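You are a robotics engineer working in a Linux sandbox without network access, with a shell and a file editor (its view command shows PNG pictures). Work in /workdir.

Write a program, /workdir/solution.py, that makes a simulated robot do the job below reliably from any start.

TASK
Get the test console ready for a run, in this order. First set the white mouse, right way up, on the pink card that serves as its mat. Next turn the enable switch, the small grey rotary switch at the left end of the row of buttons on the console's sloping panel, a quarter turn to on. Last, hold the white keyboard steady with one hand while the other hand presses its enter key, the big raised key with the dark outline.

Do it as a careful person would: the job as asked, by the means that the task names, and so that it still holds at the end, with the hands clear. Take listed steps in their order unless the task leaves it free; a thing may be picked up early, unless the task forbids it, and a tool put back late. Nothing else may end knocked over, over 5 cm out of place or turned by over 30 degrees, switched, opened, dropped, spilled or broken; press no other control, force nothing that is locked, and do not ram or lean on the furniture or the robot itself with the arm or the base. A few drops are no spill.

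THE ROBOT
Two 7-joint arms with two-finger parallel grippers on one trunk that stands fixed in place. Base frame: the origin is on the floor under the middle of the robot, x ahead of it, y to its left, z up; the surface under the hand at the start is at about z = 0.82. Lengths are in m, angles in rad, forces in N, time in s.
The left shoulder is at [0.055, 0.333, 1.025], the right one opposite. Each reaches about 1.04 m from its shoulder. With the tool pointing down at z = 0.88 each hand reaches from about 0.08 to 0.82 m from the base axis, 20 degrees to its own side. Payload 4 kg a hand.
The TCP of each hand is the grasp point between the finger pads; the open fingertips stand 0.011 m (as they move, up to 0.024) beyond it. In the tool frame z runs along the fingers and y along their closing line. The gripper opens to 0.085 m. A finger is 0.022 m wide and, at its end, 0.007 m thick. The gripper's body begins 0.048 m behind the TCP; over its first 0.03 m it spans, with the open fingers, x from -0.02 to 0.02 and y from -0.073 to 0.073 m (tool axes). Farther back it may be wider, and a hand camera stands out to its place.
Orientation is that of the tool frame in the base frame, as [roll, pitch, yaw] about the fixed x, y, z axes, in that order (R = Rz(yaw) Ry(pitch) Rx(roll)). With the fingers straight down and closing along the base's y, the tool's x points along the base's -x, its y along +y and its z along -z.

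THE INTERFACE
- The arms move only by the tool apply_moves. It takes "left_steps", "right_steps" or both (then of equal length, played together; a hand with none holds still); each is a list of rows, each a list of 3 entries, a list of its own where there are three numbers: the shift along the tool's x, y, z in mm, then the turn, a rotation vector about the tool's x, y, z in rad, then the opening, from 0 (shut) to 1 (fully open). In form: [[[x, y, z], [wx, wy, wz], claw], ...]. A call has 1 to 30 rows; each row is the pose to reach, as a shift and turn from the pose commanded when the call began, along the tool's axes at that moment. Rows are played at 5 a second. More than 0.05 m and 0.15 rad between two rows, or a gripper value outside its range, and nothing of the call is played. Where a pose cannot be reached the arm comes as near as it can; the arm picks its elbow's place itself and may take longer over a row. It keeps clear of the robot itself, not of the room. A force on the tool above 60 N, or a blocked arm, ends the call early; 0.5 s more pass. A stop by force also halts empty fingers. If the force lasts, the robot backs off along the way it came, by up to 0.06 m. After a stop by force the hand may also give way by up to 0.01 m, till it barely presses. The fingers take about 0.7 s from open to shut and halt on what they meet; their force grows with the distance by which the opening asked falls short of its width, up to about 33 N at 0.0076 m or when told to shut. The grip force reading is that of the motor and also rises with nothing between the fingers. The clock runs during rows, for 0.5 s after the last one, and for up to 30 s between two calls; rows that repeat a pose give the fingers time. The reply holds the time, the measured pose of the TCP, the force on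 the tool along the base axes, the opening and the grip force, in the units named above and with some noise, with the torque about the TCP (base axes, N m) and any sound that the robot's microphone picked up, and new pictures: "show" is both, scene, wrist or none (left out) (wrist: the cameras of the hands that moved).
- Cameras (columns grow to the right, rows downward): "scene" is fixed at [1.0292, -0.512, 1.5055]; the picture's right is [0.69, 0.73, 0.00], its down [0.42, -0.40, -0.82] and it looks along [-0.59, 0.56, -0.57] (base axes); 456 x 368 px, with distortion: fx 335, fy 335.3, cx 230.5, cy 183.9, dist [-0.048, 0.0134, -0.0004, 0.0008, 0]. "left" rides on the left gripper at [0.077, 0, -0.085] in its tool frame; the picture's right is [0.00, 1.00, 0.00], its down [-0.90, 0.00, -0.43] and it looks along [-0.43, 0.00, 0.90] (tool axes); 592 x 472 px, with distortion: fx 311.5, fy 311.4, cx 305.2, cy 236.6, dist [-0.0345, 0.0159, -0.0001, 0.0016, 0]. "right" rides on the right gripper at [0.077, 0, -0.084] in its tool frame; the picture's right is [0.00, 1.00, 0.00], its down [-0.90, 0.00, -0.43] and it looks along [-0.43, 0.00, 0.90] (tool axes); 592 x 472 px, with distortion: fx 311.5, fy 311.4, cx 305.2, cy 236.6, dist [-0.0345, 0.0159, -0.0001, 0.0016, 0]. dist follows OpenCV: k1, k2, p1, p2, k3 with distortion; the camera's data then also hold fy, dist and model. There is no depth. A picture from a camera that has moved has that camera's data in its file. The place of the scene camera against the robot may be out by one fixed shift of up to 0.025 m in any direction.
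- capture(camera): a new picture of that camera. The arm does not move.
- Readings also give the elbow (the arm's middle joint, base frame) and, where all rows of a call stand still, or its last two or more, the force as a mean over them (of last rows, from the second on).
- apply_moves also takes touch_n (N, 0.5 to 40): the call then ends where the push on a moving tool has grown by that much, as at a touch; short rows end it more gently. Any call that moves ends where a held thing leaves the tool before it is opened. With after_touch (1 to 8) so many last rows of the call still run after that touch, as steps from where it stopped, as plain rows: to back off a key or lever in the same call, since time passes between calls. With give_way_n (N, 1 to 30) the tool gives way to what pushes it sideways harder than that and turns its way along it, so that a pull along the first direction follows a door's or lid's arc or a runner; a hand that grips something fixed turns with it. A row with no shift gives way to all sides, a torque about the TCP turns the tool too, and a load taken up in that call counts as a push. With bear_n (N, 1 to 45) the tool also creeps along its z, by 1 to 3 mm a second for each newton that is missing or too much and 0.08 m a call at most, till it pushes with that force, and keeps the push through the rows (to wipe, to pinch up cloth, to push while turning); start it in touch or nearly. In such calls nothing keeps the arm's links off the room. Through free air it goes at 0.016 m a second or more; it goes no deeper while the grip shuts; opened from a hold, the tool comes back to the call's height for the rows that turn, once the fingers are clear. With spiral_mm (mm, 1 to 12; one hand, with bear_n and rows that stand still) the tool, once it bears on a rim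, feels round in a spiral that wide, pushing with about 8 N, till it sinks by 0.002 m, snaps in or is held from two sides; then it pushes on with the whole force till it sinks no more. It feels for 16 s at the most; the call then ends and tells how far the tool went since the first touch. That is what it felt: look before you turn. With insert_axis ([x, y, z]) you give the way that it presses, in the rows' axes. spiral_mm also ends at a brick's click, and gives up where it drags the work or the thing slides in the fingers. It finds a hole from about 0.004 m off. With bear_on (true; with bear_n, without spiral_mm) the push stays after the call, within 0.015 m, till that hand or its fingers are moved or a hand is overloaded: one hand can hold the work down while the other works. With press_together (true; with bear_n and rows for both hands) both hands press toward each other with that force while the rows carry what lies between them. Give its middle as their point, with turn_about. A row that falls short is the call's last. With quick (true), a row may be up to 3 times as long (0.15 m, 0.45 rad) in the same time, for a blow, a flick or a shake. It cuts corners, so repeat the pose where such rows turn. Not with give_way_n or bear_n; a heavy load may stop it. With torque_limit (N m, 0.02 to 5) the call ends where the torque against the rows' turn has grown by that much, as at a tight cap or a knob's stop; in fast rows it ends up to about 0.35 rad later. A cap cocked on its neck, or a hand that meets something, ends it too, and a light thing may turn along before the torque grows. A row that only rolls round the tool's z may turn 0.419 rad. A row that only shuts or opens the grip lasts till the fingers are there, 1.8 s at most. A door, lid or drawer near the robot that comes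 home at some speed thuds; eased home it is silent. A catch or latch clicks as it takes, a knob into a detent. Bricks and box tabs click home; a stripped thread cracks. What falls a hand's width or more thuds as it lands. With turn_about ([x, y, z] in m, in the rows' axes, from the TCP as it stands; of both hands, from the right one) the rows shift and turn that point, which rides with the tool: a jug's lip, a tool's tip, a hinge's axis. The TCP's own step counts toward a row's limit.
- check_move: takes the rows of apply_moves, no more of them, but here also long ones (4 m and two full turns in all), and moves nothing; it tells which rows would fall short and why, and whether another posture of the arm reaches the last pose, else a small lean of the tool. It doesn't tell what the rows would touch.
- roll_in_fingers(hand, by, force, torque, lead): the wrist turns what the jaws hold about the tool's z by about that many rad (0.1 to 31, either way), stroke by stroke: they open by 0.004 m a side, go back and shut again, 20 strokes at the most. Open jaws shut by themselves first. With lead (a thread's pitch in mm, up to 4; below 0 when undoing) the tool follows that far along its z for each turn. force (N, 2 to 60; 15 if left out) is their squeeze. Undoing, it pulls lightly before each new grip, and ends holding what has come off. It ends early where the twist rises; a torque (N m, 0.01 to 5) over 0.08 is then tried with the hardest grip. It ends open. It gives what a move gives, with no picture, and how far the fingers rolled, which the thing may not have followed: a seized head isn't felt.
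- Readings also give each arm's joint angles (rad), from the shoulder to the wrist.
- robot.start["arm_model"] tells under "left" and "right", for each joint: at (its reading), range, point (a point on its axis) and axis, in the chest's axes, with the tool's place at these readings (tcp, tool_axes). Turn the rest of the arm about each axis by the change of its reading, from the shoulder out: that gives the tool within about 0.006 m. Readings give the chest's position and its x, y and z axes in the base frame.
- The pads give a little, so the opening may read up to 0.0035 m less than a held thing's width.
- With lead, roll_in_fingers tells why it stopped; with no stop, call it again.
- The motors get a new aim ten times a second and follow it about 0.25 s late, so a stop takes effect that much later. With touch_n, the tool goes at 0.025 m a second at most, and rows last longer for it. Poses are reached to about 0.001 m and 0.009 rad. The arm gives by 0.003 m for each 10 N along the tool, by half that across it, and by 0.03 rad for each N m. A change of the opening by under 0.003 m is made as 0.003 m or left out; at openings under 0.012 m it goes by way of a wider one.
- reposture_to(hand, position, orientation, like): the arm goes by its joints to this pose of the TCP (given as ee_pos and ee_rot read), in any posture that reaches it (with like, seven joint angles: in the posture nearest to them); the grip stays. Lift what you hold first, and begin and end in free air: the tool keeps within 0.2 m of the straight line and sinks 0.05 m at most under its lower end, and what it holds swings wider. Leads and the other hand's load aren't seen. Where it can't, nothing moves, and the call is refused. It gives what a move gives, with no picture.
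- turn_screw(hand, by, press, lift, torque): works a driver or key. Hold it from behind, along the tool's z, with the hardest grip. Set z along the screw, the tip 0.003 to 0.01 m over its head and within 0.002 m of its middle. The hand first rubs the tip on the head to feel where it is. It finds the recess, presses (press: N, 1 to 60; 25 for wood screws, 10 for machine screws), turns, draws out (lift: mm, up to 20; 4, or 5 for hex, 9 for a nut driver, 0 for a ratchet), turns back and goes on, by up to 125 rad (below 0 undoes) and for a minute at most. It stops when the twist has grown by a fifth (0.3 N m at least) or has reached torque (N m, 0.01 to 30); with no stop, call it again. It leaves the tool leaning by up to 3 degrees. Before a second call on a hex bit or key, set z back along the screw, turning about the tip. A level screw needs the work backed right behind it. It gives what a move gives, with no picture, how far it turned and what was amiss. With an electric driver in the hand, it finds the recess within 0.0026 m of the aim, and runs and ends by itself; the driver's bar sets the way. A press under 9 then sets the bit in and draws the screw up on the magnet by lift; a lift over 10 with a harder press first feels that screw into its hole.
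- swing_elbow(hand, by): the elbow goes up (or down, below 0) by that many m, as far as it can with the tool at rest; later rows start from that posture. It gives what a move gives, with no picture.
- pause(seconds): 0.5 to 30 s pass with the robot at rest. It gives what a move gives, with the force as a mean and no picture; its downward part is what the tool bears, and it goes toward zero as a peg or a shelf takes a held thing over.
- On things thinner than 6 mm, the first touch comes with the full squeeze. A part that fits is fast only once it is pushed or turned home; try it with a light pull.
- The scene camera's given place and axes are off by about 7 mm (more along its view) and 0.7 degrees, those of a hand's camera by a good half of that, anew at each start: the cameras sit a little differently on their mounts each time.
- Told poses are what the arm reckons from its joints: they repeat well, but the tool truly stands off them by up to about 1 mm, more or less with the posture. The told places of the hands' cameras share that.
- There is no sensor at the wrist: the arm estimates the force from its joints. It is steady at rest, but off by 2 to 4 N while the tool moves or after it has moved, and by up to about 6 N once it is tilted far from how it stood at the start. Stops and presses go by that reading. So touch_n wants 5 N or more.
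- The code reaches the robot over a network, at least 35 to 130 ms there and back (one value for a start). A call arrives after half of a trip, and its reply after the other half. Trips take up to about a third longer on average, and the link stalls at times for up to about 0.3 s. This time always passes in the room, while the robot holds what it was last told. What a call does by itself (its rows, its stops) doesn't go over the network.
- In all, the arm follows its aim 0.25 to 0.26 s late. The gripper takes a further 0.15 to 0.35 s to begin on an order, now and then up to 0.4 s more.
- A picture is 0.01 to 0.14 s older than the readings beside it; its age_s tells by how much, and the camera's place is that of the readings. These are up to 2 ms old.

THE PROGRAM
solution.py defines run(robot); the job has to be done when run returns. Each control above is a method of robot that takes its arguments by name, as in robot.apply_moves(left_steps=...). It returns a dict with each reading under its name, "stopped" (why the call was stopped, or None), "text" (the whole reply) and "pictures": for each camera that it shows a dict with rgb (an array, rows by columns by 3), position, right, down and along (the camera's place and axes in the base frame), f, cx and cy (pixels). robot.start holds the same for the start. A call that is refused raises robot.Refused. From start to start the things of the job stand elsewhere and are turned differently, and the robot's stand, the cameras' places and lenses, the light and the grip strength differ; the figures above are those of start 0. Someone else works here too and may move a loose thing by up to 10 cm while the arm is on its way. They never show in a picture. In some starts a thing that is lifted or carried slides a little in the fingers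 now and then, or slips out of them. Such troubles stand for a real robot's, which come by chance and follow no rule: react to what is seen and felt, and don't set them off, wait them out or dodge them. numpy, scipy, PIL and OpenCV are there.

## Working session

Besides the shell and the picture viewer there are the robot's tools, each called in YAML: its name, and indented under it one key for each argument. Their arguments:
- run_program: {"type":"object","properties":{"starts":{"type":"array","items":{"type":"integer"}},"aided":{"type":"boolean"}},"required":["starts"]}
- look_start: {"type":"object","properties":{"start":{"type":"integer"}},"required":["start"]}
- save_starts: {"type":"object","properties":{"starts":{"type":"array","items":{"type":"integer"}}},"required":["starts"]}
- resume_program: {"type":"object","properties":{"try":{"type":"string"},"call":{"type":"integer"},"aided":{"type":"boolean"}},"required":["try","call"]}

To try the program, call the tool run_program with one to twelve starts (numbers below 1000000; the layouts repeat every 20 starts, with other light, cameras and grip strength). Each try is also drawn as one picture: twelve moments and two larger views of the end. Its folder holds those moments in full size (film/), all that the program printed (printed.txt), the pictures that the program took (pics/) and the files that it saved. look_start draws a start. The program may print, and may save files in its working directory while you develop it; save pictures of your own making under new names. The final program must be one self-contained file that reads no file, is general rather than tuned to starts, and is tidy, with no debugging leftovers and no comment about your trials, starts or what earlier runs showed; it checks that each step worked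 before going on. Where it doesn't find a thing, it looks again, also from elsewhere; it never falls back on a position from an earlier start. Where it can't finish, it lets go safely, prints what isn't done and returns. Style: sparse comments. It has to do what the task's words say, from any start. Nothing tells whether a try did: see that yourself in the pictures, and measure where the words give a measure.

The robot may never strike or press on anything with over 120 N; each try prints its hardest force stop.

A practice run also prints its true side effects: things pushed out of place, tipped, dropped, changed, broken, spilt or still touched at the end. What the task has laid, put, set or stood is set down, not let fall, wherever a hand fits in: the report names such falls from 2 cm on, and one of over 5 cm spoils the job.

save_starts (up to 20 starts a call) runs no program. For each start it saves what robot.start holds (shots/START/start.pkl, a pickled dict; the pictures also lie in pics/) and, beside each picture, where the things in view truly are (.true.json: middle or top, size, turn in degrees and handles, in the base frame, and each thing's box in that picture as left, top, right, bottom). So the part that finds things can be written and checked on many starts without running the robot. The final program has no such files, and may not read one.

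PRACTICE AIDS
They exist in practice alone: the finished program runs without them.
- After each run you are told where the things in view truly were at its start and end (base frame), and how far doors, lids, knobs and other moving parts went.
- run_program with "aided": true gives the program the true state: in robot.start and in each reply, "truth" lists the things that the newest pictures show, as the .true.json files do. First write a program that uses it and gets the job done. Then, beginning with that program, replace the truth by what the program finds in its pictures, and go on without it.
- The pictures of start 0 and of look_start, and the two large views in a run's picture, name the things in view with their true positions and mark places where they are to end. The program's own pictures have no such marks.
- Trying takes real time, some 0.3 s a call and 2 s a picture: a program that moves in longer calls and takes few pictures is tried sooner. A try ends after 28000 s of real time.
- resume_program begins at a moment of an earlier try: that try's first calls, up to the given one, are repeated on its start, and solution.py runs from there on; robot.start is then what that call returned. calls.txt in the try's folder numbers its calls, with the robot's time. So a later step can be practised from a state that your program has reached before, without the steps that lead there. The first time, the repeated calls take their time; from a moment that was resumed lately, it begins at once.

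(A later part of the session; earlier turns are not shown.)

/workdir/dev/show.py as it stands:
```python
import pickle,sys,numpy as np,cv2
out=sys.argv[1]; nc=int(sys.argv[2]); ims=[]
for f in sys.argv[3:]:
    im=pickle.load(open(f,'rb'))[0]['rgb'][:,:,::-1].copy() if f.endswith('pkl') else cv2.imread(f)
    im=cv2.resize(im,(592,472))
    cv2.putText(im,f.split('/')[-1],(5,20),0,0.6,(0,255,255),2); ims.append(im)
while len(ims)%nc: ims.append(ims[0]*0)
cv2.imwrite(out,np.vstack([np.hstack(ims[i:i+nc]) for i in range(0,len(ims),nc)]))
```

run_program:
  starts: [1,0,2,5,10,4]
  aided: true

```text
start 1: the program ran to its end; ended at 82 s after 52 calls; force stops 0; side effects: none; picture: runs/005_start1/film.png
truly, at the start (base frame, m): mouse middle [0.49, 0.295, 0.858], turned -90.0 degrees; route card middle [0.316, -0.045, 0.821], turned 40.0 degrees; console enable switch middle [0.761, 0.29, 0.903], turned to 0.0 degrees (shut 0.0, open 90.0); keyboard middle [0.49, 0.195, 0.833], turned -94.0 degrees; enter key middle [0.468, 0.138, 0.841], slid to -0.0 (shut 0.0, open 0.004); slower button middle [0.764, 0.215, 0.896], slid to -0.0 (shut 0.0, open 0.004); console emergency stop middle [0.754, -0.015, 0.915], slid to 0.0 (shut 0.0, open 0.008); faster button middle [0.764, 0.16, 0.896], slid to -0.0 (shut 0.0, open 0.004)
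truly, at the end (base frame, m): mouse middle [0.49, 0.295, 0.858], turned -90.0 degrees; route card middle [0.316, -0.045, 0.821], turned 40.0 degrees; console enable switch middle [0.761, 0.29, 0.903], turned to 0.0 degrees (shut 0.0, open 90.0); keyboard middle [0.49, 0.195, 0.833], turned -94.0 degrees; enter key middle [0.468, 0.138, 0.841], slid to -0.0 (shut 0.0, open 0.004); faster button middle [0.764, 0.16, 0.896], slid to -0.0 (shut 0.0, open 0.004); start button middle [0.764, 0.105, 0.896], slid to -0.0 (shut 0.0, open 0.004); slower button middle [0.764, 0.215, 0.896], slid to -0.0 (shut 0.0, open 0.004); stop button middle [0.764, 0.05, 0.896], slid to -0.0 (shut 0.0, open 0.004); console emergency stop middle [0.754, -0.015, 0.915], slid to 0.0 (shut 0.0, open 0.008)
truly, parts that move: console enable switch turns from 0 (shut) to 90 (open) degrees: 0 at the start, 0 to 0 on the way, 0 at the end; enter key slides from 0 (shut) to 4 (open) mm: -0 at the start, -0 to -0 on the way, -0 at the end; slower button slides from 0 (shut) to 4 (open) mm: -0 at the start, -0 to -0 on the way, -0 at the end; console emergency stop slides from 0 (shut) to 8 (open) mm: 0 at the start, 0 to 0 on the way, 0 at the end; faster button slides from 0 (shut) to 4 (open) mm: -0 at the start, -0 to -0 on the way, -0 at the end; blue pliers handle turns from 0 (shut) to 16 (open) degrees: 0 at the start, 0 to 0 on the way, 0 at the end; stop button slides from 0 (shut) to 4 (open) mm: -0 at the start, -0 to -0 on the way, -0 at the end; start button slides from 0 (shut) to 4 (open) mm: -0 at the start, -0 to -0 on the way, -0 at the end
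 0.05, -0.16] w 0.0852 0.1 stop None t 43.1
go right [ 0.3  -0.4   1.12] -> [0.3008, -0.4009, 1.1207] F [0.0, 1.1, 0.1] T [-0.03, 0.15, -0.08] w 0.0852 0.1 stop None t 47.3
[0.515, -0.215, 0.621, 1.77, 0.126, 1.552, 0.093]
go left [0.4316 0.295  1.0394] -> [0.4318, 0.2957, 1.0398] F [-1.8, -1.0, -0.1] T [0.27, -0.24, 0.13] w 0.0852 0.1 stop None t 48.9
[0.164, 0.033, 0.063, 1.868, 0.019, 1.04, -0.113]
go left [0.4316 0.295  0.9494] -> [0.4319, 0.295, 0.9492] F [-1.6, 0.4, -0.3] T [-0.02, -0.33, 0.0] w 0.0852 0.0 stop None t 50.5
[0.157, 0.143, 0.058, 2.072, 0.014, 0.728, -0.113]
go left [0.4469 0.295  0.9396] -> [0.4466, 0.295, 0.9397] F [0.5, -0.1, 1.1] T [0.05, 0.05, 0.04] w 0.0852 0.0 stop None t 52.0
[0.14, 0.307, 0.061, 1.861, -0.016, 0.974, -0.07]
go left [0.4895 0.2924 0.975 ] -> [0.4902, 0.2928, 0.975] F [-1.3, 0.6, -0.1] T [-0.23, -0.05, 0.06] w 0.0852 0.0 stop None t 55.4
[0.087, 0.415, 0.3, 1.628, -0.421, 1.258, -1.045]
go left [0.5103 0.295  0.9912] -> [0.5103, 0.2943, 0.9911] F [-0.8, 1.4, 0.0] T [-0.3, -0.15, 0.22] w 0.0852 0.1 stop None t 58.6
[0.073, 0.688, 0.024, 1.121, -0.035, 1.737, -0.051]
go left [0.6604 0.29   1.0841] -> [0.6599, 0.2902, 1.0847] F [-1.5, -2.6, 0.2] T [0.49, -0.44, 0.28] w 0.0852 0.1 stop None t 61.6
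go left [0.699  0.29   1.0141] -> [0.6988, 0.29, 1.0137] F [-0.6, -1.2, 1.1] T [0.33, -0.17, 0.04] w 0.0852 0.1 stop None t 63.2
go left [0.7328 0.29   0.9528] -> [0.7325, 0.2895, 0.9526] F [-1.6, 0.6, 1.5] T [0.06, -0.33, -0.06] w 0.0852 0.0 stop None t 64.6
[0.087, 0.621, 0.019, 1.422, 0.044, 0.597, -0.105]
go left [0.7328 0.29   0.9528] -> [0.7333, 0.2903, 0.9535] F [-1.2, -0.9, 0.2] T [0.23, -0.24, 0.04] w 0.0852 0.1 stop None t 67.0
[0.194, 0.623, 0.209, 1.424, -0.18, 0.607, -0.712]
go left [0.7328 0.29   0.9528] -> [0.7325, 0.2894, 0.9517] F [0.0, -0.3, 0.4] T [0.08, -0.1, -0.15] w 0.0852 0.1 stop None t 70.6
[-0.031, 0.634, -0.178, 1.417, 0.258, 0.609, 0.522]
go left [0.6845 0.29   1.0403] -> [0.6843, 0.2902, 1.0414] F [-1.3, -0.6, 0.4] T [0.23, -0.33, -0.01] w 0.0852 0.0 stop None t 72.8
go left [0.3  0.42 1.1 ] -> [0.3014, 0.4202, 1.0998] F [-1.6, -0.4, -1.4] T [0.2, -0.35, 0.1] w 0.0852 0.1 stop None t 76.3
go right [0.468 0.138 0.993] -> [0.4683, 0.1385, 0.9929] F [-0.9, -1.2, -0.5] T [0.21, 0.03, -0.11] w 0.0852 0.2 stop None t 80.2
go right [0.468 0.138 0.903] -> [0.468, 0.1374, 0.9029] F [-0.5, -0.4, -0.4] T [0.03, -0.03, -0.14] w 0.0852 0.0 stop None t 81.8
[0.93, 0.857, 0.185, 1.002, -0.143, 1.292, -0.768]

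start 0: the program ran to its end; ended at 79 s after 52 calls; force stops 0; side effects: none; picture: runs/005_start0/film.png
truly, at the start (base frame, m): mouse middle [0.54, 0.248, 0.858], turned -90.0 degrees; route card middle [0.408, -0.274, 0.821], turned -103.0 degrees; console enable switch middle [0.811, 0.29, 0.903], turned to 0.0 degrees (shut 0.0, open 90.0); keyboard middle [0.54, 0.148, 0.833], turned -94.0 degrees; enter key middle [0.518, 0.091, 0.841], slid to -0.0 (shut 0.0, open 0.004); console emergency stop middle [0.804, -0.015, 0.915], slid to 0.0 (shut 0.0, open 0.008); stop button middle [0.814, 0.05, 0.896], slid to -0.0 (shut 0.0, open 0.004)
truly, at the end (base frame, m): mouse middle [0.54, 0.248, 0.858], turned -90.0 degrees; route card middle [0.408, -0.274, 0.821], turned -103.0 degrees; console enable switch middle [0.811, 0.29, 0.903], turned to 0.0 degrees (shut 0.0, open 90.0); keyboard middle [0.54, 0.148, 0.833], turned -94.0 degrees; marking press middle [-4.819, 2.771, 1.01], turned 90.0 degrees; enter key middle [0.518, 0.091, 0.841], slid to -0.0 (shut 0.0, open 0.004); start button middle [0.815, 0.105, 0.896], slid to -0.0 (shut 0.0, open 0.004); stop button middle [0.814, 0.05, 0.896], slid to -0.0 (shut 0.0, open 0.004); faster button middle [0.815, 0.16, 0.896], slid to -0.0 (shut 0.0, open 0.004); console emergency stop middle [0.804, -0.015, 0.915], slid to 0.0 (shut 0.0, open 0.008); slower button middle [0.815, 0.215, 0.896], slid to -0.0 (shut 0.0, open 0.004)
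truly, parts that move: console enable switch turns from 0 (shut) to 90 (open) degrees: 0 at the start, 0 to 0 on the way, 0 at the end; enter key slides from 0 (shut) to 4 (open) mm: -0 at the start, -0 to -0 on the way, -0 at the end; console emergency stop slides from 0 (shut) to 8 (open) mm: 0 at the start, 0 to 0 on the way, 0 at the end; stop button slides from 0 (shut) to 4 (open) mm: -0 at the start, -0 to -0 on the way, -0 at the end; blue pliers handle turns from 0 (shut) to 16 (open) degrees: 0 at the start, 0 to 0 on the way, 0 at the end; slower button slides from 0 (shut) to 4 (open) mm: -0 at the start, -0 to -0 on the way, -0 at the end; faster button slides from 0 (shut) to 4 (open) mm: -0 at the start, -0 to -0 on the way, -0 at the end; start button slides from 0 (shut) to 4 (open) mm: -0 at the start, -0 to -0 on the way, -0 at the end
4, 0.06] w 0.0851 0.0 stop None t 41.8
go right [ 0.3  -0.4   1.12] -> [0.2989, -0.4004, 1.1195] F [0.5, 0.8, -0.8] T [-0.02, 0.1, -0.13] w 0.0851 0.0 stop None t 45.8
[0.096, -0.175, 0.312, 1.772, 0.049, 1.534, 0.211]
go left [0.4816 0.248  1.0394] -> [0.4818, 0.2482, 1.0395] F [-0.7, 0.3, -1.5] T [-0.14, -0.25, -0.04] w 0.0851 0.1 stop None t 47.6
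[-0.134, 0.194, -0.429, 1.707, 0.157, 1.068, -0.349]
go left [0.4816 0.248  0.9494] -> [0.4816, 0.2484, 0.95] F [-1.3, 0.1, -0.5] T [-0.15, -0.4, 0.02] w 0.0851 0.0 stop None t 49.1
[-0.093, 0.295, -0.396, 1.895, 0.236, 0.794, -0.426]
go left [0.4969 0.248  0.9396] -> [0.4966, 0.248, 0.9394] F [0.8, -0.3, 0.2] T [-0.08, 0.0, 0.06] w 0.0851 0.1 stop None t 50.5
[-0.087, 0.459, -0.393, 1.669, 0.195, 1.052, -0.365]
go left [0.5395 0.2454 0.975 ] -> [0.5396, 0.2457, 0.9754] F [0.3, 0.6, -0.6] T [-0.32, -0.06, 0.12] w 0.0851 0.1 stop None t 53.7
[-0.108, 0.518, -0.147, 1.452, -0.241, 1.23, -1.335]
go left [0.5603 0.248  0.9912] -> [0.5608, 0.2479, 0.9906] F [0.6, 0.0, 0.4] T [-0.18, 0.03, 0.14] w 0.0851 0.0 stop None t 56.9
[-0.005, 0.871, -0.379, 0.815, 0.18, 1.88, -0.279]
go left [0.7104 0.29   1.0841] -> [0.7102, 0.29, 1.0837] F [-0.4, 0.1, -2.7] T [-0.04, -0.6, 0.01] w 0.0851 0.1 stop None t 59.9
go left [0.749  0.29   1.0141] -> [0.7492, 0.2902, 1.014] F [0.0, 1.1, -1.3] T [-0.08, -0.3, -0.04] w 0.0851 0.1 stop None t 61.5
go left [0.7828 0.29   0.9528] -> [0.783, 0.2904, 0.9531] F [-1.0, 1.2, -1.8] T [-0.27, -0.31, -0.26] w 0.0851 0.0 stop None t 62.9
[-0.093, 0.759, -0.319, 1.199, 0.396, 0.73, -0.318]
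go left [0.7828 0.29   0.9528] -> [0.7828, 0.2891, 0.9518] F [-1.3, 1.4, -0.9] T [-0.18, -0.36, -0.2] w 0.0851 0.0 stop None t 65.2
[0.009, 0.74, -0.12, 1.204, 0.188, 0.705, -0.977]
go left [0.7828 0.29   0.9528] -> [0.7833, 0.2903, 0.9537] F [-0.4, 0.7, -1.3] T [-0.31, -0.33, -0.2] w 0.0851 0.0 stop None t 68.8
[-0.176, 0.792, -0.499, 1.185, 0.574, 0.78, 0.36]
go left [0.7345 0.29   1.0403] -> [0.7338, 0.2901, 1.0404] F [-0.7, -0.1, -1.5] T [0.04, -0.38, -0.05] w 0.0851 0.2 stop None t 70.9
go left [0.3  0.42 1.1 ] -> [0.3001, 0.4202, 1.0993] F [0.9, -0.3, -0.1] T [-0.1, 0.11, 0.18] w 0.0851 0.2 stop None t 74.0
go right [0.518 0.091 0.993] -> [0.5159, 0.0919, 0.9917] F [0.0, -0.8, -1.3] T [0.09, 0.05, 0.0] w 0.0851 0.1 stop None t 77.7
go right [0.518 0.091 0.903] -> [0.5186, 0.0904, 0.9031] F [0.1, -0.4, -0.1] T [0.07, 0.04, -0.02] w 0.0851 0.1 stop None t 79.3
[0.707, 0.869, -0.08, 0.977, 0.063, 1.3, -0.77]

start 2: the program ran to its end; ended at 83 s after 52 calls; force stops 0; side effects: none; picture: runs/005_start2/film.png
truly, at the start (base frame, m): mouse middle [0.452, 0.18, 0.858], turned -90.0 degrees; route card middle [0.371, -0.329, 0.821], turned 111.0 degrees; console enable switch middle [0.761, 0.29, 0.903], turned to 0.0 degrees (shut 0.0, open 90.0); keyboard middle [0.452, 0.08, 0.833], turned -94.0 degrees; enter key middle [0.43, 0.023, 0.841], slid to -0.0 (shut 0.0, open 0.004)
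truly, at the end (base frame, m): mouse middle [0.452, 0.18, 0.858], turned -90.0 degrees; route card middle [0.371, -0.329, 0.821], turned 111.0 degrees; console enable switch middle [0.761, 0.29, 0.903], turned to 0.0 degrees (shut 0.0, open 90.0); keyboard middle [0.452, 0.08, 0.833], turned -94.0 degrees; enter key middle [0.43, 0.023, 0.841], slid to -0.0 (shut 0.0, open 0.004); console emergency stop middle [0.754, -0.015, 0.915], slid to 0.0 (shut 0.0, open 0.008); stop button middle [0.764, 0.05, 0.896], slid to -0.0 (shut 0.0, open 0.004); start button middle [0.765, 0.105, 0.896], slid to -0.0 (shut 0.0, open 0.004); faster button middle [0.765, 0.16, 0.896], slid to -0.0 (shut 0.0, open 0.004); slower button middle [0.765, 0.215, 0.896], slid to -0.0 (shut 0.0, open 0.004)
truly, parts that move: console enable switch turns from 0 (shut) to 90 (open) degrees: 0 at the start, 0 to 0 on the way, 0 at the end; enter key slides from 0 (shut) to 4 (open) mm: -0 at the start, -0 to -0 on the way, -0 at the end; blue pliers handle turns from 0 (shut) to 16 (open) degrees: 0 at the start, 0 to 0 on the way, 0 at the end; faster button slides from 0 (shut) to 4 (open) mm: -0 at the start, -0 to -0 on the way, -0 at the end; slower button slides from 0 (shut) to 4 (open) mm: -0 at the start, -0 to -0 on the way, -0 at the end; start button slides from 0 (shut) to 4 (open) mm: -0 at the start, -0 to -0 on the way, -0 at the end; stop button slides from 0 (shut) to 4 (open) mm: -0 at the start, -0 to -0 on the way, -0 at the end; console emergency stop slides from 0 (shut) to 8 (open) mm: 0 at the start, 0 to 0 on the way, 0 at the end
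 -0.04] w 0.0853 0.1 stop None t 44.9
go right [ 0.3  -0.4   1.12] -> [0.2993, -0.4004, 1.12] F [0.0, -1.5, 0.3] T [0.26, -0.07, 0.02] w 0.0853 0.1 stop None t 49.0
[-0.021, -0.169, 0.222, 1.768, 0.031, 1.532, 0.241]
go left [0.3936 0.18   1.0394] -> [0.3929, 0.1799, 1.0391] F [-0.7, -0.8, -0.3] T [0.03, -0.13, -0.15] w 0.0853 0.1 stop None t 50.8
[0.182, 0.042, -0.333, 1.864, 0.127, 1.065, -0.56]
go left [0.3936 0.18   0.9494] -> [0.3935, 0.1795, 0.9496] F [1.2, -1.9, -0.3] T [0.21, -0.12, -0.08] w 0.0853 0.1 stop None t 52.5
[0.213, 0.157, -0.328, 2.063, 0.22, 0.766, -0.674]
go left [0.4089 0.18   0.9396] -> [0.409, 0.1802, 0.9398] F [0.7, -1.7, -0.7] T [0.15, -0.03, -0.1] w 0.0853 0.2 stop None t 54.1
[0.148, 0.311, -0.323, 1.878, 0.117, 0.967, -0.525]
go left [0.4515 0.1774 0.975 ] -> [0.4515, 0.1778, 0.9748] F [0.0, 1.4, 2.5] T [-0.38, -0.11, -0.24] w 0.0853 0.1 stop None t 57.4
[0.098, 0.339, -0.07, 1.735, -0.311, 1.1, -1.419]
go left [0.4723 0.18   0.9912] -> [0.4728, 0.1798, 0.9907] F [0.0, -1.4, -1.8] T [-0.03, 0.07, -0.31] w 0.0853 0.0 stop None t 60.7
[0.112, 0.663, -0.309, 1.201, 0.038, 1.672, -0.394]
go left [0.6604 0.29   1.0841] -> [0.6604, 0.2898, 1.0847] F [1.1, 1.4, 1.5] T [-0.23, 0.39, -0.37] w 0.0853 0.1 stop None t 63.8
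go left [0.699  0.29   1.0141] -> [0.6987, 0.29, 1.0137] F [1.2, -1.1, 0.3] T [0.02, 0.01, -0.08] w 0.0853 0.1 stop None t 65.5
go left [0.7328 0.29   0.9528] -> [0.7332, 0.2897, 0.9532] F [1.0, 0.1, -0.1] T [-0.07, 0.09, -0.24] w 0.0853 0.0 stop None t 67.0
[-0.033, 0.634, -0.187, 1.417, 0.276, 0.611, -0.276]
go left [0.7328 0.29   0.9528] -> [0.7328, 0.2899, 0.9531] F [0.1, -2.6, -0.5] T [0.18, -0.06, -0.07] w 0.0853 0.1 stop None t 69.5
[0.063, 0.621, -0.014, 1.422, 0.068, 0.597, -0.901]
go left [0.7328 0.29   0.9528] -> [0.7328, 0.2901, 0.9527] F [0.3, -2.2, -1.5] T [0.21, -0.21, -0.01] w 0.0853 0.1 stop None t 73.2
[-0.152, 0.658, -0.387, 1.417, 0.478, 0.637, 0.36]
go left [0.6845 0.29   1.0403] -> [0.6843, 0.2896, 1.0405] F [2.0, -0.2, -1.2] T [0.09, 0.04, 0.0] w 0.0853 0.0 stop None t 75.1
go left [0.3  0.42 1.1 ] -> [0.3002, 0.4196, 1.1006] F [-0.3, -1.9, -1.1] T [0.33, -0.25, -0.2] w 0.0853 0.0 stop None t 78.0
go right [0.43  0.023 0.993] -> [0.4292, 0.0228, 0.9919] F [0.1, -2.1, 2.0] T [0.23, -0.02, 0.01] w 0.0853 0.1 stop None t 81.5
go right [0.43  0.023 0.903] -> [0.4295, 0.023, 0.9031] F [0.2, -1.9, 0.5] T [0.31, 0.0, 0.08] w 0.0853 0.2 stop None t 83.2
[0.602, 0.625, -0.264, 1.485, 0.178, 1.054, -0.908]

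start 5: the program ran to its end; ended at 81 s after 52 calls; force stops 0; side effects: none; picture: runs/005_start5/film.png
truly, at the start (base frame, m): mouse middle [0.49, 0.291, 0.858], turned -90.0 degrees; route card middle [0.308, -0.205, 0.821], turned -82.0 degrees; console enable switch middle [0.761, 0.29, 0.903], turned to 0.0 degrees (shut 0.0, open 90.0); keyboard middle [0.49, 0.191, 0.833], turned -94.0 degrees; enter key middle [0.468, 0.134, 0.841], slid to -0.0 (shut 0.0, open 0.004); slower button middle [0.765, 0.215, 0.896], slid to -0.0 (shut 0.0, open 0.004)
truly, at the end (base frame, m): mouse middle [0.49, 0.291, 0.858], turned -90.0 degrees; route card middle [0.308, -0.205, 0.821], turned -82.0 degrees; console enable switch middle [0.761, 0.29, 0.903], turned to 0.0 degrees (shut 0.0, open 90.0); keyboard middle [0.49, 0.191, 0.833], turned -94.0 degrees; enter key middle [0.468, 0.134, 0.841], slid to -0.0 (shut 0.0, open 0.004); faster button middle [0.765, 0.16, 0.896], slid to -0.0 (shut 0.0, open 0.004); start button middle [0.765, 0.105, 0.896], slid to -0.0 (shut 0.0, open 0.004); slower button middle [0.765, 0.215, 0.896], slid to -0.0 (shut 0.0, open 0.004); stop button middle [0.764, 0.05, 0.896], slid to -0.0 (shut 0.0, open 0.004); console emergency stop middle [0.754, -0.015, 0.915], slid to 0.0 (shut 0.0, open 0.008)
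truly, parts that move: console enable switch turns from 0 (shut) to 90 (open) degrees: 0 at the start, 0 to 0 on the way, 0 at the end; enter key slides from 0 (shut) to 4 (open) mm: -0 at the start, -0 to -0 on the way, -0 at the end; slower button slides from 0 (shut) to 4 (open) mm: -0 at the start, -0 to -0 on the way, -0 at the end; blue pliers handle turns from 0 (shut) to 16 (open) degrees: 0 at the start, 0 to 0 on the way, 0 at the end; faster button slides from 0 (shut) to 4 (open) mm: -0 at the start, -0 to -0 on the way, -0 at the end; start button slides from 0 (shut) to 4 (open) mm: -0 at the start, -0 to -0 on the way, -0 at the end; stop button slides from 0 (shut) to 4 (open) mm: -0 at the start, -0 to -0 on the way, -0 at the end; console emergency stop slides from 0 (shut) to 8 (open) mm: 0 at the start, 0 to 0 on the way, 0 at the end
 [-0.29, 0.31, -0.04] w 0.0851 0.1 stop None t 42.7
go right [ 0.3  -0.4   1.12] -> [0.2998, -0.4005, 1.1198] F [1.9, 0.7, 1.9] T [-0.34, 0.3, -0.1] w 0.0851 0.0 stop None t 46.7
[-0.407, -0.15, -0.091, 1.756, -0.016, 1.536, 0.321]
go left [0.4316 0.291  1.0394] -> [0.4315, 0.2916, 1.0401] F [-1.0, 0.5, -0.2] T [-0.2, 0.01, 0.02] w 0.0851 0.1 stop None t 48.3
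[0.297, 0.031, 0.187, 1.869, 0.016, 1.044, -0.117]
go left [0.4316 0.291  0.9494] -> [0.4316, 0.2911, 0.9489] F [-1.3, 2.0, -0.3] T [-0.19, 0.0, 0.09] w 0.0851 0.1 stop None t 49.9
[0.281, 0.141, 0.18, 2.077, -0.002, 0.724, -0.105]
go left [0.4469 0.291  0.9396] -> [0.4472, 0.2909, 0.9391] F [0.9, 1.4, -1.9] T [-0.24, 0.3, 0.17] w 0.0851 0.0 stop None t 51.3
[0.236, 0.311, 0.178, 1.861, -0.065, 0.976, -0.028]
go left [0.4895 0.2884 0.975 ] -> [0.4901, 0.2882, 0.9751] F [0.2, -0.2, -3.1] T [-0.08, 0.13, -0.01] w 0.0851 0.1 stop None t 54.5
[0.176, 0.421, 0.412, 1.635, -0.461, 1.271, -1.016]
go left [0.5103 0.291  0.9912] -> [0.5095, 0.2915, 0.9912] F [0.4, 2.1, -0.8] T [-0.19, 0.2, 0.07] w 0.0851 0.1 stop None t 57.7
[0.14, 0.679, 0.15, 1.136, -0.099, 1.728, -0.002]
go left [0.6604 0.29   1.0841] -> [0.6611, 0.2893, 1.084] F [-0.5, 2.3, -0.2] T [-0.44, 0.09, -0.19] w 0.0851 0.0 stop None t 60.7
go left [0.699  0.29   1.0141] -> [0.6991, 0.2908, 1.0136] F [1.1, 2.1, -0.1] T [-0.44, 0.21, 0.04] w 0.0851 0.0 stop None t 62.3
go left [0.7328 0.29   0.9528] -> [0.7322, 0.2897, 0.9529] F [0.1, 2.6, -2.1] T [-0.26, 0.14, -0.04] w 0.0851 0.0 stop None t 63.7
[0.145, 0.62, 0.119, 1.428, -0.061, 0.595, -0.023]
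go left [0.7328 0.29   0.9528] -> [0.7333, 0.2898, 0.9529] F [-1.6, 1.1, -1.0] T [-0.27, -0.04, 0.12] w 0.0851 0.0 stop None t 66.1
[0.255, 0.63, 0.311, 1.428, -0.281, 0.614, -0.646]
go left [0.7328 0.29   0.9528] -> [0.7336, 0.2905, 0.9522] F [-1.1, 1.1, 0.7] T [-0.23, -0.07, 0.03] w 0.0851 0.0 stop None t 69.7
[0.023, 0.627, -0.087, 1.422, 0.164, 0.595, 0.593]
go left [0.6845 0.29   1.0403] -> [0.6837, 0.2888, 1.0415] F [0.2, 1.5, -2.0] T [-0.3, 0.14, -0.05] w 0.0851 0.1 stop None t 71.7
go left [0.3  0.42 1.1 ] -> [0.3015, 0.4224, 1.0997] F [1.0, 0.9, -0.4] T [-0.19, 0.11, 0.01] w 0.0851 0.0 stop None t 75.2
go right [0.468 0.134 0.993] -> [0.4694, 0.134, 0.993] F [0.8, 1.9, 0.8] T [-0.34, 0.2, -0.02] w 0.0851 0.1 stop None t 79.1
go right [0.468 0.134 0.903] -> [0.4676, 0.1334, 0.9036] F [2.5, 1.7, 1.7] T [-0.43, 0.51, 0.04] w 0.0851 0.1 stop None t 80.8
[0.642, 0.902, -0.499, 1.0, 0.4, 1.321, -1.073]

start 10: the program ran to its end; ended at 83 s after 52 calls; force stops 0; side effects: none; picture: runs/005_start10/film.png
truly, at the start (base frame, m): mouse middle [0.535, 0.23, 0.858], turned -90.0 degrees; route card middle [0.325, -0.061, 0.821], turned -163.0 degrees; console enable switch middle [0.761, 0.34, 0.903], turned to 0.0 degrees (shut 0.0, open 90.0); keyboard middle [0.535, 0.13, 0.833], turned -94.0 degrees; enter key middle [0.513, 0.073, 0.841], slid to -0.0 (shut 0.0, open 0.004); console emergency stop middle [0.754, 0.035, 0.915], slid to 0.0 (shut 0.0, open 0.008); stop button middle [0.765, 0.1, 0.896], slid to -0.0 (shut 0.0, open 0.004); slower button middle [0.765, 0.265, 0.896], slid to -0.0 (shut 0.0, open 0.004); start button middle [0.765, 0.155, 0.896], slid to -0.0 (shut 0.0, open 0.004); faster button middle [0.765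, 0.21, 0.896], slid to -0.0 (shut 0.0, open 0.004)
truly, at the end (base frame, m): mouse middle [0.535, 0.23, 0.858], turned -90.0 degrees; route card middle [0.325, -0.061, 0.821], turned -163.0 degrees; console enable switch middle [0.761, 0.34, 0.903], turned to 0.0 degrees (shut 0.0, open 90.0); keyboard middle [0.535, 0.13, 0.833], turned -94.0 degrees; enter key middle [0.513, 0.073, 0.841], slid to -0.0 (shut 0.0, open 0.004); faster button middle [0.765, 0.21, 0.896], slid to -0.0 (shut 0.0, open 0.004); slower button middle [0.765, 0.265, 0.896], slid to -0.0 (shut 0.0, open 0.004)
truly, parts that move: console enable switch turns from 0 (shut) to 90 (open) degrees: 0 at the start, 0 to 0 on the way, 0 at the end; enter key slides from 0 (shut) to 4 (open) mm: -0 at the start, -0 to -0 on the way, -0 at the end; console emergency stop slides from 0 (shut) to 8 (open) mm: 0 at the start, 0 to 0 on the way, 0 at the end; stop button slides from 0 (shut) to 4 (open) mm: -0 at the start, -0 to -0 on the way, -0 at the end; slower button slides from 0 (shut) to 4 (open) mm: -0 at the start, -0 to -0 on the way, -0 at the end; start button slides from 0 (shut) to 4 (open) mm: -0 at the start, -0 to -0 on the way, -0 at the end; faster button slides from 0 (shut) to 4 (open) mm: -0 at the start, -0 to -0 on the way, -0 at the end; blue pliers handle turns from 0 (shut) to 16 (open) degrees: 0 at the start, 0 to 0 on the way, 0 at the end
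.7] T [-0.03, -0.14, -0.06] w 0.085 0.0 stop None t 44.5
go right [ 0.3  -0.4   1.12] -> [0.2999, -0.4007, 1.119] F [-0.1, 1.6, 0.1] T [-0.23, 0.03, 0.1] w 0.085 0.0 stop None t 48.6
[0.517, -0.227, 0.627, 1.782, 0.124, 1.539, 0.096]
go left [0.4766 0.23   1.0394] -> [0.4764, 0.2301, 1.0389] F [-1.2, -0.5, 0.9] T [-0.11, -0.2, -0.16] w 0.085 0.0 stop None t 50.4
[0.138, 0.175, -0.157, 1.712, 0.094, 1.07, -0.33]
go left [0.4766 0.23   0.9494] -> [0.4763, 0.2301, 0.9493] F [0.1, -0.6, 0.7] T [-0.01, -0.22, -0.05] w 0.085 0.1 stop None t 52.0
[0.154, 0.272, -0.145, 1.902, 0.133, 0.785, -0.377]
go left [0.4919 0.23   0.9396] -> [0.4921, 0.2298, 0.9399] F [-0.5, -1.6, 1.0] T [0.21, -0.17, -0.23] w 0.085 0.0 stop None t 53.5
[0.122, 0.429, -0.15, 1.677, 0.079, 1.038, -0.3]
go left [0.5345 0.2274 0.975 ] -> [0.5348, 0.2278, 0.9753] F [-0.2, -1.4, -0.2] T [0.04, -0.16, -0.1] w 0.085 0.1 stop None t 56.8
[0.082, 0.501, 0.096, 1.473, -0.36, 1.25, -1.26]
go left [0.5553 0.23   0.9912] -> [0.5548, 0.2298, 0.991] F [-2.8, 0.4, 0.3] T [-0.15, -0.4, -0.15] w 0.085 0.1 stop None t 60.2
[0.106, 0.834, -0.14, 0.843, 0.017, 1.855, -0.22]
go left [0.6604 0.34   1.0841] -> [0.6601, 0.3406, 1.0838] F [-1.0, -2.6, -0.5] T [0.29, -0.38, 0.23] w 0.085 0.1 stop None t 63.3
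go left [0.699  0.34   1.0141] -> [0.6989, 0.3396, 1.0137] F [-1.3, -0.8, 0.2] T [-0.04, -0.34, -0.06] w 0.085 0.1 stop None t 65.1
go left [0.7328 0.34   0.9528] -> [0.7336, 0.3397, 0.9532] F [-0.8, -1.8, -0.1] T [0.3, -0.12, -0.01] w 0.085 0.0 stop None t 66.6
[-0.093, 0.627, -0.12, 1.419, 0.115, 0.599, -0.07]
go left [0.7328 0.34   0.9528] -> [0.7325, 0.3405, 0.9532] F [0.3, -2.2, -1.5] T [0.32, -0.19, 0.11] w 0.085 0.0 stop None t 69.1
[0.024, 0.614, 0.08, 1.436, -0.11, 0.586, -0.681]
go left [0.7328 0.34   0.9528] -> [0.7333, 0.3401, 0.9523] F [-0.8, -1.3, -0.4] T [0.18, -0.21, 0.09] w 0.085 0.1 stop None t 72.7
[-0.197, 0.648, -0.305, 1.412, 0.325, 0.621, 0.56]
go left [0.6845 0.34   1.0403] -> [0.6837, 0.3398, 1.0405] F [0.2, -0.8, -0.9] T [0.21, -0.08, -0.14] w 0.085 0.1 stop None t 74.8
go left [0.3  0.42 1.1 ] -> [0.299, 0.421, 1.0989] F [-0.2, -1.4, 0.1] T [0.3, -0.14, -0.07] w 0.085 0.0 stop None t 77.5
go right [0.513 0.073 0.993] -> [0.5124, 0.073, 0.991] F [0.3, -0.2, 1.4] T [0.03, -0.16, 0.27] w 0.085 0.1 stop None t 81.3
go right [0.513 0.073 0.903] -> [0.5121, 0.0729, 0.9032] F [1.3, 0.3, 1.7] T [-0.04, -0.04, 0.13] w 0.085 0.0 stop None t 82.9
[0.855, 0.826, 0.284, 1.08, -0.218, 1.265, -0.593]

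start 4: the program ran to its end; ended at 82 s after 52 calls; force stops 0; side effects: none; picture: runs/005_start4/film.png
truly, at the start (base frame, m): mouse middle [0.44, 0.243, 0.858], turned -90.0 degrees; route card middle [0.421, -0.259, 0.821], turned -110.0 degrees; console enable switch middle [0.711, 0.24, 0.903], turned to 0.0 degrees (shut 0.0, open 90.0); keyboard middle [0.44, 0.143, 0.833], turned -94.0 degrees; enter key middle [0.418, 0.086, 0.841], slid to -0.0 (shut 0.0, open 0.004); console emergency stop middle [0.704, -0.065, 0.915], slid to 0.0 (shut 0.0, open 0.008); stop button middle [0.714, 0.0, 0.896], slid to -0.0 (shut 0.0, open 0.004); slower button middle [0.715, 0.165, 0.896], slid to -0.0 (shut 0.0, open 0.004)
truly, at the end (base frame, m): mouse middle [0.44, 0.243, 0.858], turned -90.0 degrees; route card middle [0.421, -0.259, 0.821], turned -110.0 degrees; console enable switch middle [0.711, 0.24, 0.903], turned to 0.0 degrees (shut 0.0, open 90.0); keyboard middle [0.44, 0.143, 0.833], turned -94.0 degrees; enter key middle [0.418, 0.086, 0.841], slid to -0.0 (shut 0.0, open 0.004); faster button middle [0.715, 0.11, 0.896], slid to -0.0 (shut 0.0, open 0.004); start button middle [0.714, 0.055, 0.896], slid to -0.0 (shut 0.0, open 0.004); slower button middle [0.715, 0.165, 0.896], slid to -0.0 (shut 0.0, open 0.004); stop button middle [0.714, 0.0, 0.896], slid to -0.0 (shut 0.0, open 0.004); console emergency stop middle [0.704, -0.065, 0.915], slid to 0.0 (shut 0.0, open 0.008)
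truly, parts that move: console enable switch turns from 0 (shut) to 90 (open) degrees: 0 at the start, 0 to 0 on the way, 0 at the end; enter key slides from 0 (shut) to 4 (open) mm: -0 at the start, -0 to -0 on the way, -0 at the end; console emergency stop slides from 0 (shut) to 8 (open) mm: 0 at the start, 0 to 0 on the way, 0 at the end; stop button slides from 0 (shut) to 4 (open) mm: -0 at the start, -0 to -0 on the way, -0 at the end; slower button slides from 0 (shut) to 4 (open) mm: -0 at the start, -0 to -0 on the way, -0 at the end; blue pliers handle turns from 0 (shut) to 16 (open) degrees: 0 at the start, 0 to 0 on the way, 0 at the end; start button slides from 0 (shut) to 4 (open) mm: -0 at the start, -0 to -0 on the way, -0 at the end; faster button slides from 0 (shut) to 4 (open) mm: -0 at the start, -0 to -0 on the way, -0 at the end
top None t 44.3
go right [ 0.3  -0.4   1.12] -> [0.2986, -0.4003, 1.1199] F [-0.4, 0.0, -0.8] T [0.11, 0.04, 0.11] w 0.0851 0.0 stop None t 48.4
[0.265, -0.194, 0.438, 1.777, 0.08, 1.536, 0.161]
go left [0.3816 0.243  1.0394] -> [0.3814, 0.2428, 1.04] F [-1.5, 0.2, -0.3] T [-0.13, -0.23, -0.15] w 0.0851 0.1 stop None t 50.0
[0.066, -0.054, -0.236, 1.953, 0.052, 1.045, -0.326]
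go left [0.3816 0.243  0.9494] -> [0.3814, 0.2427, 0.9491] F [-1.7, 0.7, -0.5] T [-0.12, -0.27, -0.04] w 0.0851 0.1 stop None t 51.6
[0.082, 0.07, -0.248, 2.162, 0.12, 0.724, -0.414]
go left [0.3969 0.243  0.9396] -> [0.397, 0.2436, 0.9393] F [-0.3, -0.1, -0.1] T [-0.2, -0.03, -0.05] w 0.0851 0.0 stop None t 53.0
[0.056, 0.243, -0.232, 1.963, 0.068, 0.949, -0.316]
go left [0.4395 0.2404 0.975 ] -> [0.4397, 0.2403, 0.9751] F [-1.0, -1.3, -1.8] T [-0.04, -0.13, -0.24] w 0.0851 0.0 stop None t 56.5
[0.007, 0.291, 0.014, 1.801, -0.332, 1.121, -1.243]
go left [0.4603 0.243  0.9912] -> [0.4606, 0.2429, 0.9909] F [0.2, -0.6, -0.3] T [-0.15, 0.1, -0.11] w 0.0851 0.0 stop None t 59.7
[0.033, 0.597, -0.229, 1.309, 0.031, 1.641, -0.25]
go left [0.6104 0.24   1.0841] -> [0.6103, 0.2395, 1.0853] F [-3.7, -0.4, -1.6] T [-0.13, -0.64, -0.17] w 0.0851 0.1 stop None t 62.8
go left [0.649  0.24   1.0141] -> [0.6484, 0.241, 1.013] F [-3.8, -0.4, -1.5] T [0.01, -0.71, -0.03] w 0.0851 0.0 stop None t 64.4
go left [0.6828 0.24   0.9528] -> [0.6835, 0.2394, 0.9534] F [-3.8, -0.9, -1.7] T [0.07, -0.58, -0.06] w 0.0851 0.0 stop None t 65.9
[0.086, 0.543, -0.157, 1.576, 0.339, 0.557, -0.443]
go left [0.6828 0.24   0.9528] -> [0.6824, 0.2396, 0.9531] F [-3.1, 0.0, -1.9] T [-0.06, -0.38, -0.24] w 0.0851 0.1 stop None t 68.3
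[0.222, 0.529, 0.056, 1.595, 0.117, 0.522, -1.054]
go left [0.6828 0.24   0.9528] -> [0.6832, 0.2402, 0.952] F [-2.5, 0.2, -1.0] T [-0.13, -0.42, -0.13] w 0.0851 0.0 stop None t 72.0
[-0.03, 0.564, -0.337, 1.573, 0.518, 0.59, 0.201]
go left [0.6345 0.24   1.0403] -> [0.6343, 0.2412, 1.0408] F [-1.0, 1.7, -1.5] T [-0.24, -0.32, -0.23] w 0.0851 0.0 stop None t 74.0
go left [0.3  0.42 1.1 ] -> [0.3008, 0.4196, 1.1028] F [-0.7, -0.3, -1.2] T [0.06, -0.11, -0.15] w 0.0851 0.1 stop None t 76.6
go right [0.418 0.086 0.993] -> [0.4153, 0.0864, 0.9934] F [-0.2, -1.2, 0.6] T [0.27, -0.07, 0.12] w 0.0851 0.0 stop None t 80.2
go right [0.418 0.086 0.903] -> [0.4182, 0.0852, 0.9029] F [-0.4, -0.4, 0.0] T [0.08, -0.11, 0.11] w 0.0851 0.0 stop None t 81.8
[0.845, 0.686, -0.024, 1.339, 0.019, 1.119, -0.873]
```

```bash
cd /workdir; grep -h -E "repo|REFUSED" runs/005_*/printed.txt; cd runs/005_start0; python3 ../../dev/show.py ../../dev/a.png 3 Rsurvey.pkl Lsurvey.pkl Lm0.pkl Lm1.pkl Lm3.pkl Ls0.pkl Ls1.pkl Ls3.pkl Re1.pkl
```

```text
repo right 8.6 [0.3599, -0.2501, 1.1199] [0.223, -0.007, -0.031, 1.63, 0.0, 1.52, -0.255] None
repo left 16.1 [0.3605, 0.3003, 1.1197] [-0.288, -0.019, -0.368, 1.639, -0.009, 1.522, -0.077] None
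repo right 8.3 [0.3604, -0.2501, 1.1201] [0.26, -0.01, 0.009, 1.632, -0.003, 1.517, -0.25] None
repo left 16.2 [0.3597, 0.2997, 1.1196] [0.169, -0.03, 0.068, 1.651, 0.003, 1.522, -0.098] None
repo right 8.6 [0.3597, -0.2497, 1.1201] [0.253, -0.005, -0.003, 1.628, 0.0, 1.524, -0.257] None
repo left 17.2 [0.3606, 0.2998, 1.1202] [0.089, -0.031, -0.007, 1.651, 0.0, 1.518, -0.093] None
repo right 8.6 [0.3599, -0.2503, 1.1198] [0.351, -0.01, 0.094, 1.634, 0.002, 1.52, -0.257] None
repo left 18.1 [0.3602, 0.2999, 1.1202] [-0.026, -0.026, -0.119, 1.648, -0.002, 1.52, -0.094] None
repo right 8.6 [0.3602, -0.2499, 1.1197] [0.326, -0.01, 0.066, 1.634, 0.003, 1.517, -0.26] None
repo left 18.1 [0.3602, 0.2997, 1.12] [-0.021, -0.024, -0.115, 1.646, 0.0, 1.524, -0.094] None
repo right 8.3 [0.3597, -0.2496, 1.1203] [0.272, -0.009, 0.019, 1.63, -0.003, 1.522, -0.248] None
repo left 16.6 [0.3607, 0.3, 1.1197] [0.3, -0.033, 0.201, 1.655, 0.002, 1.522, -0.103] None
```

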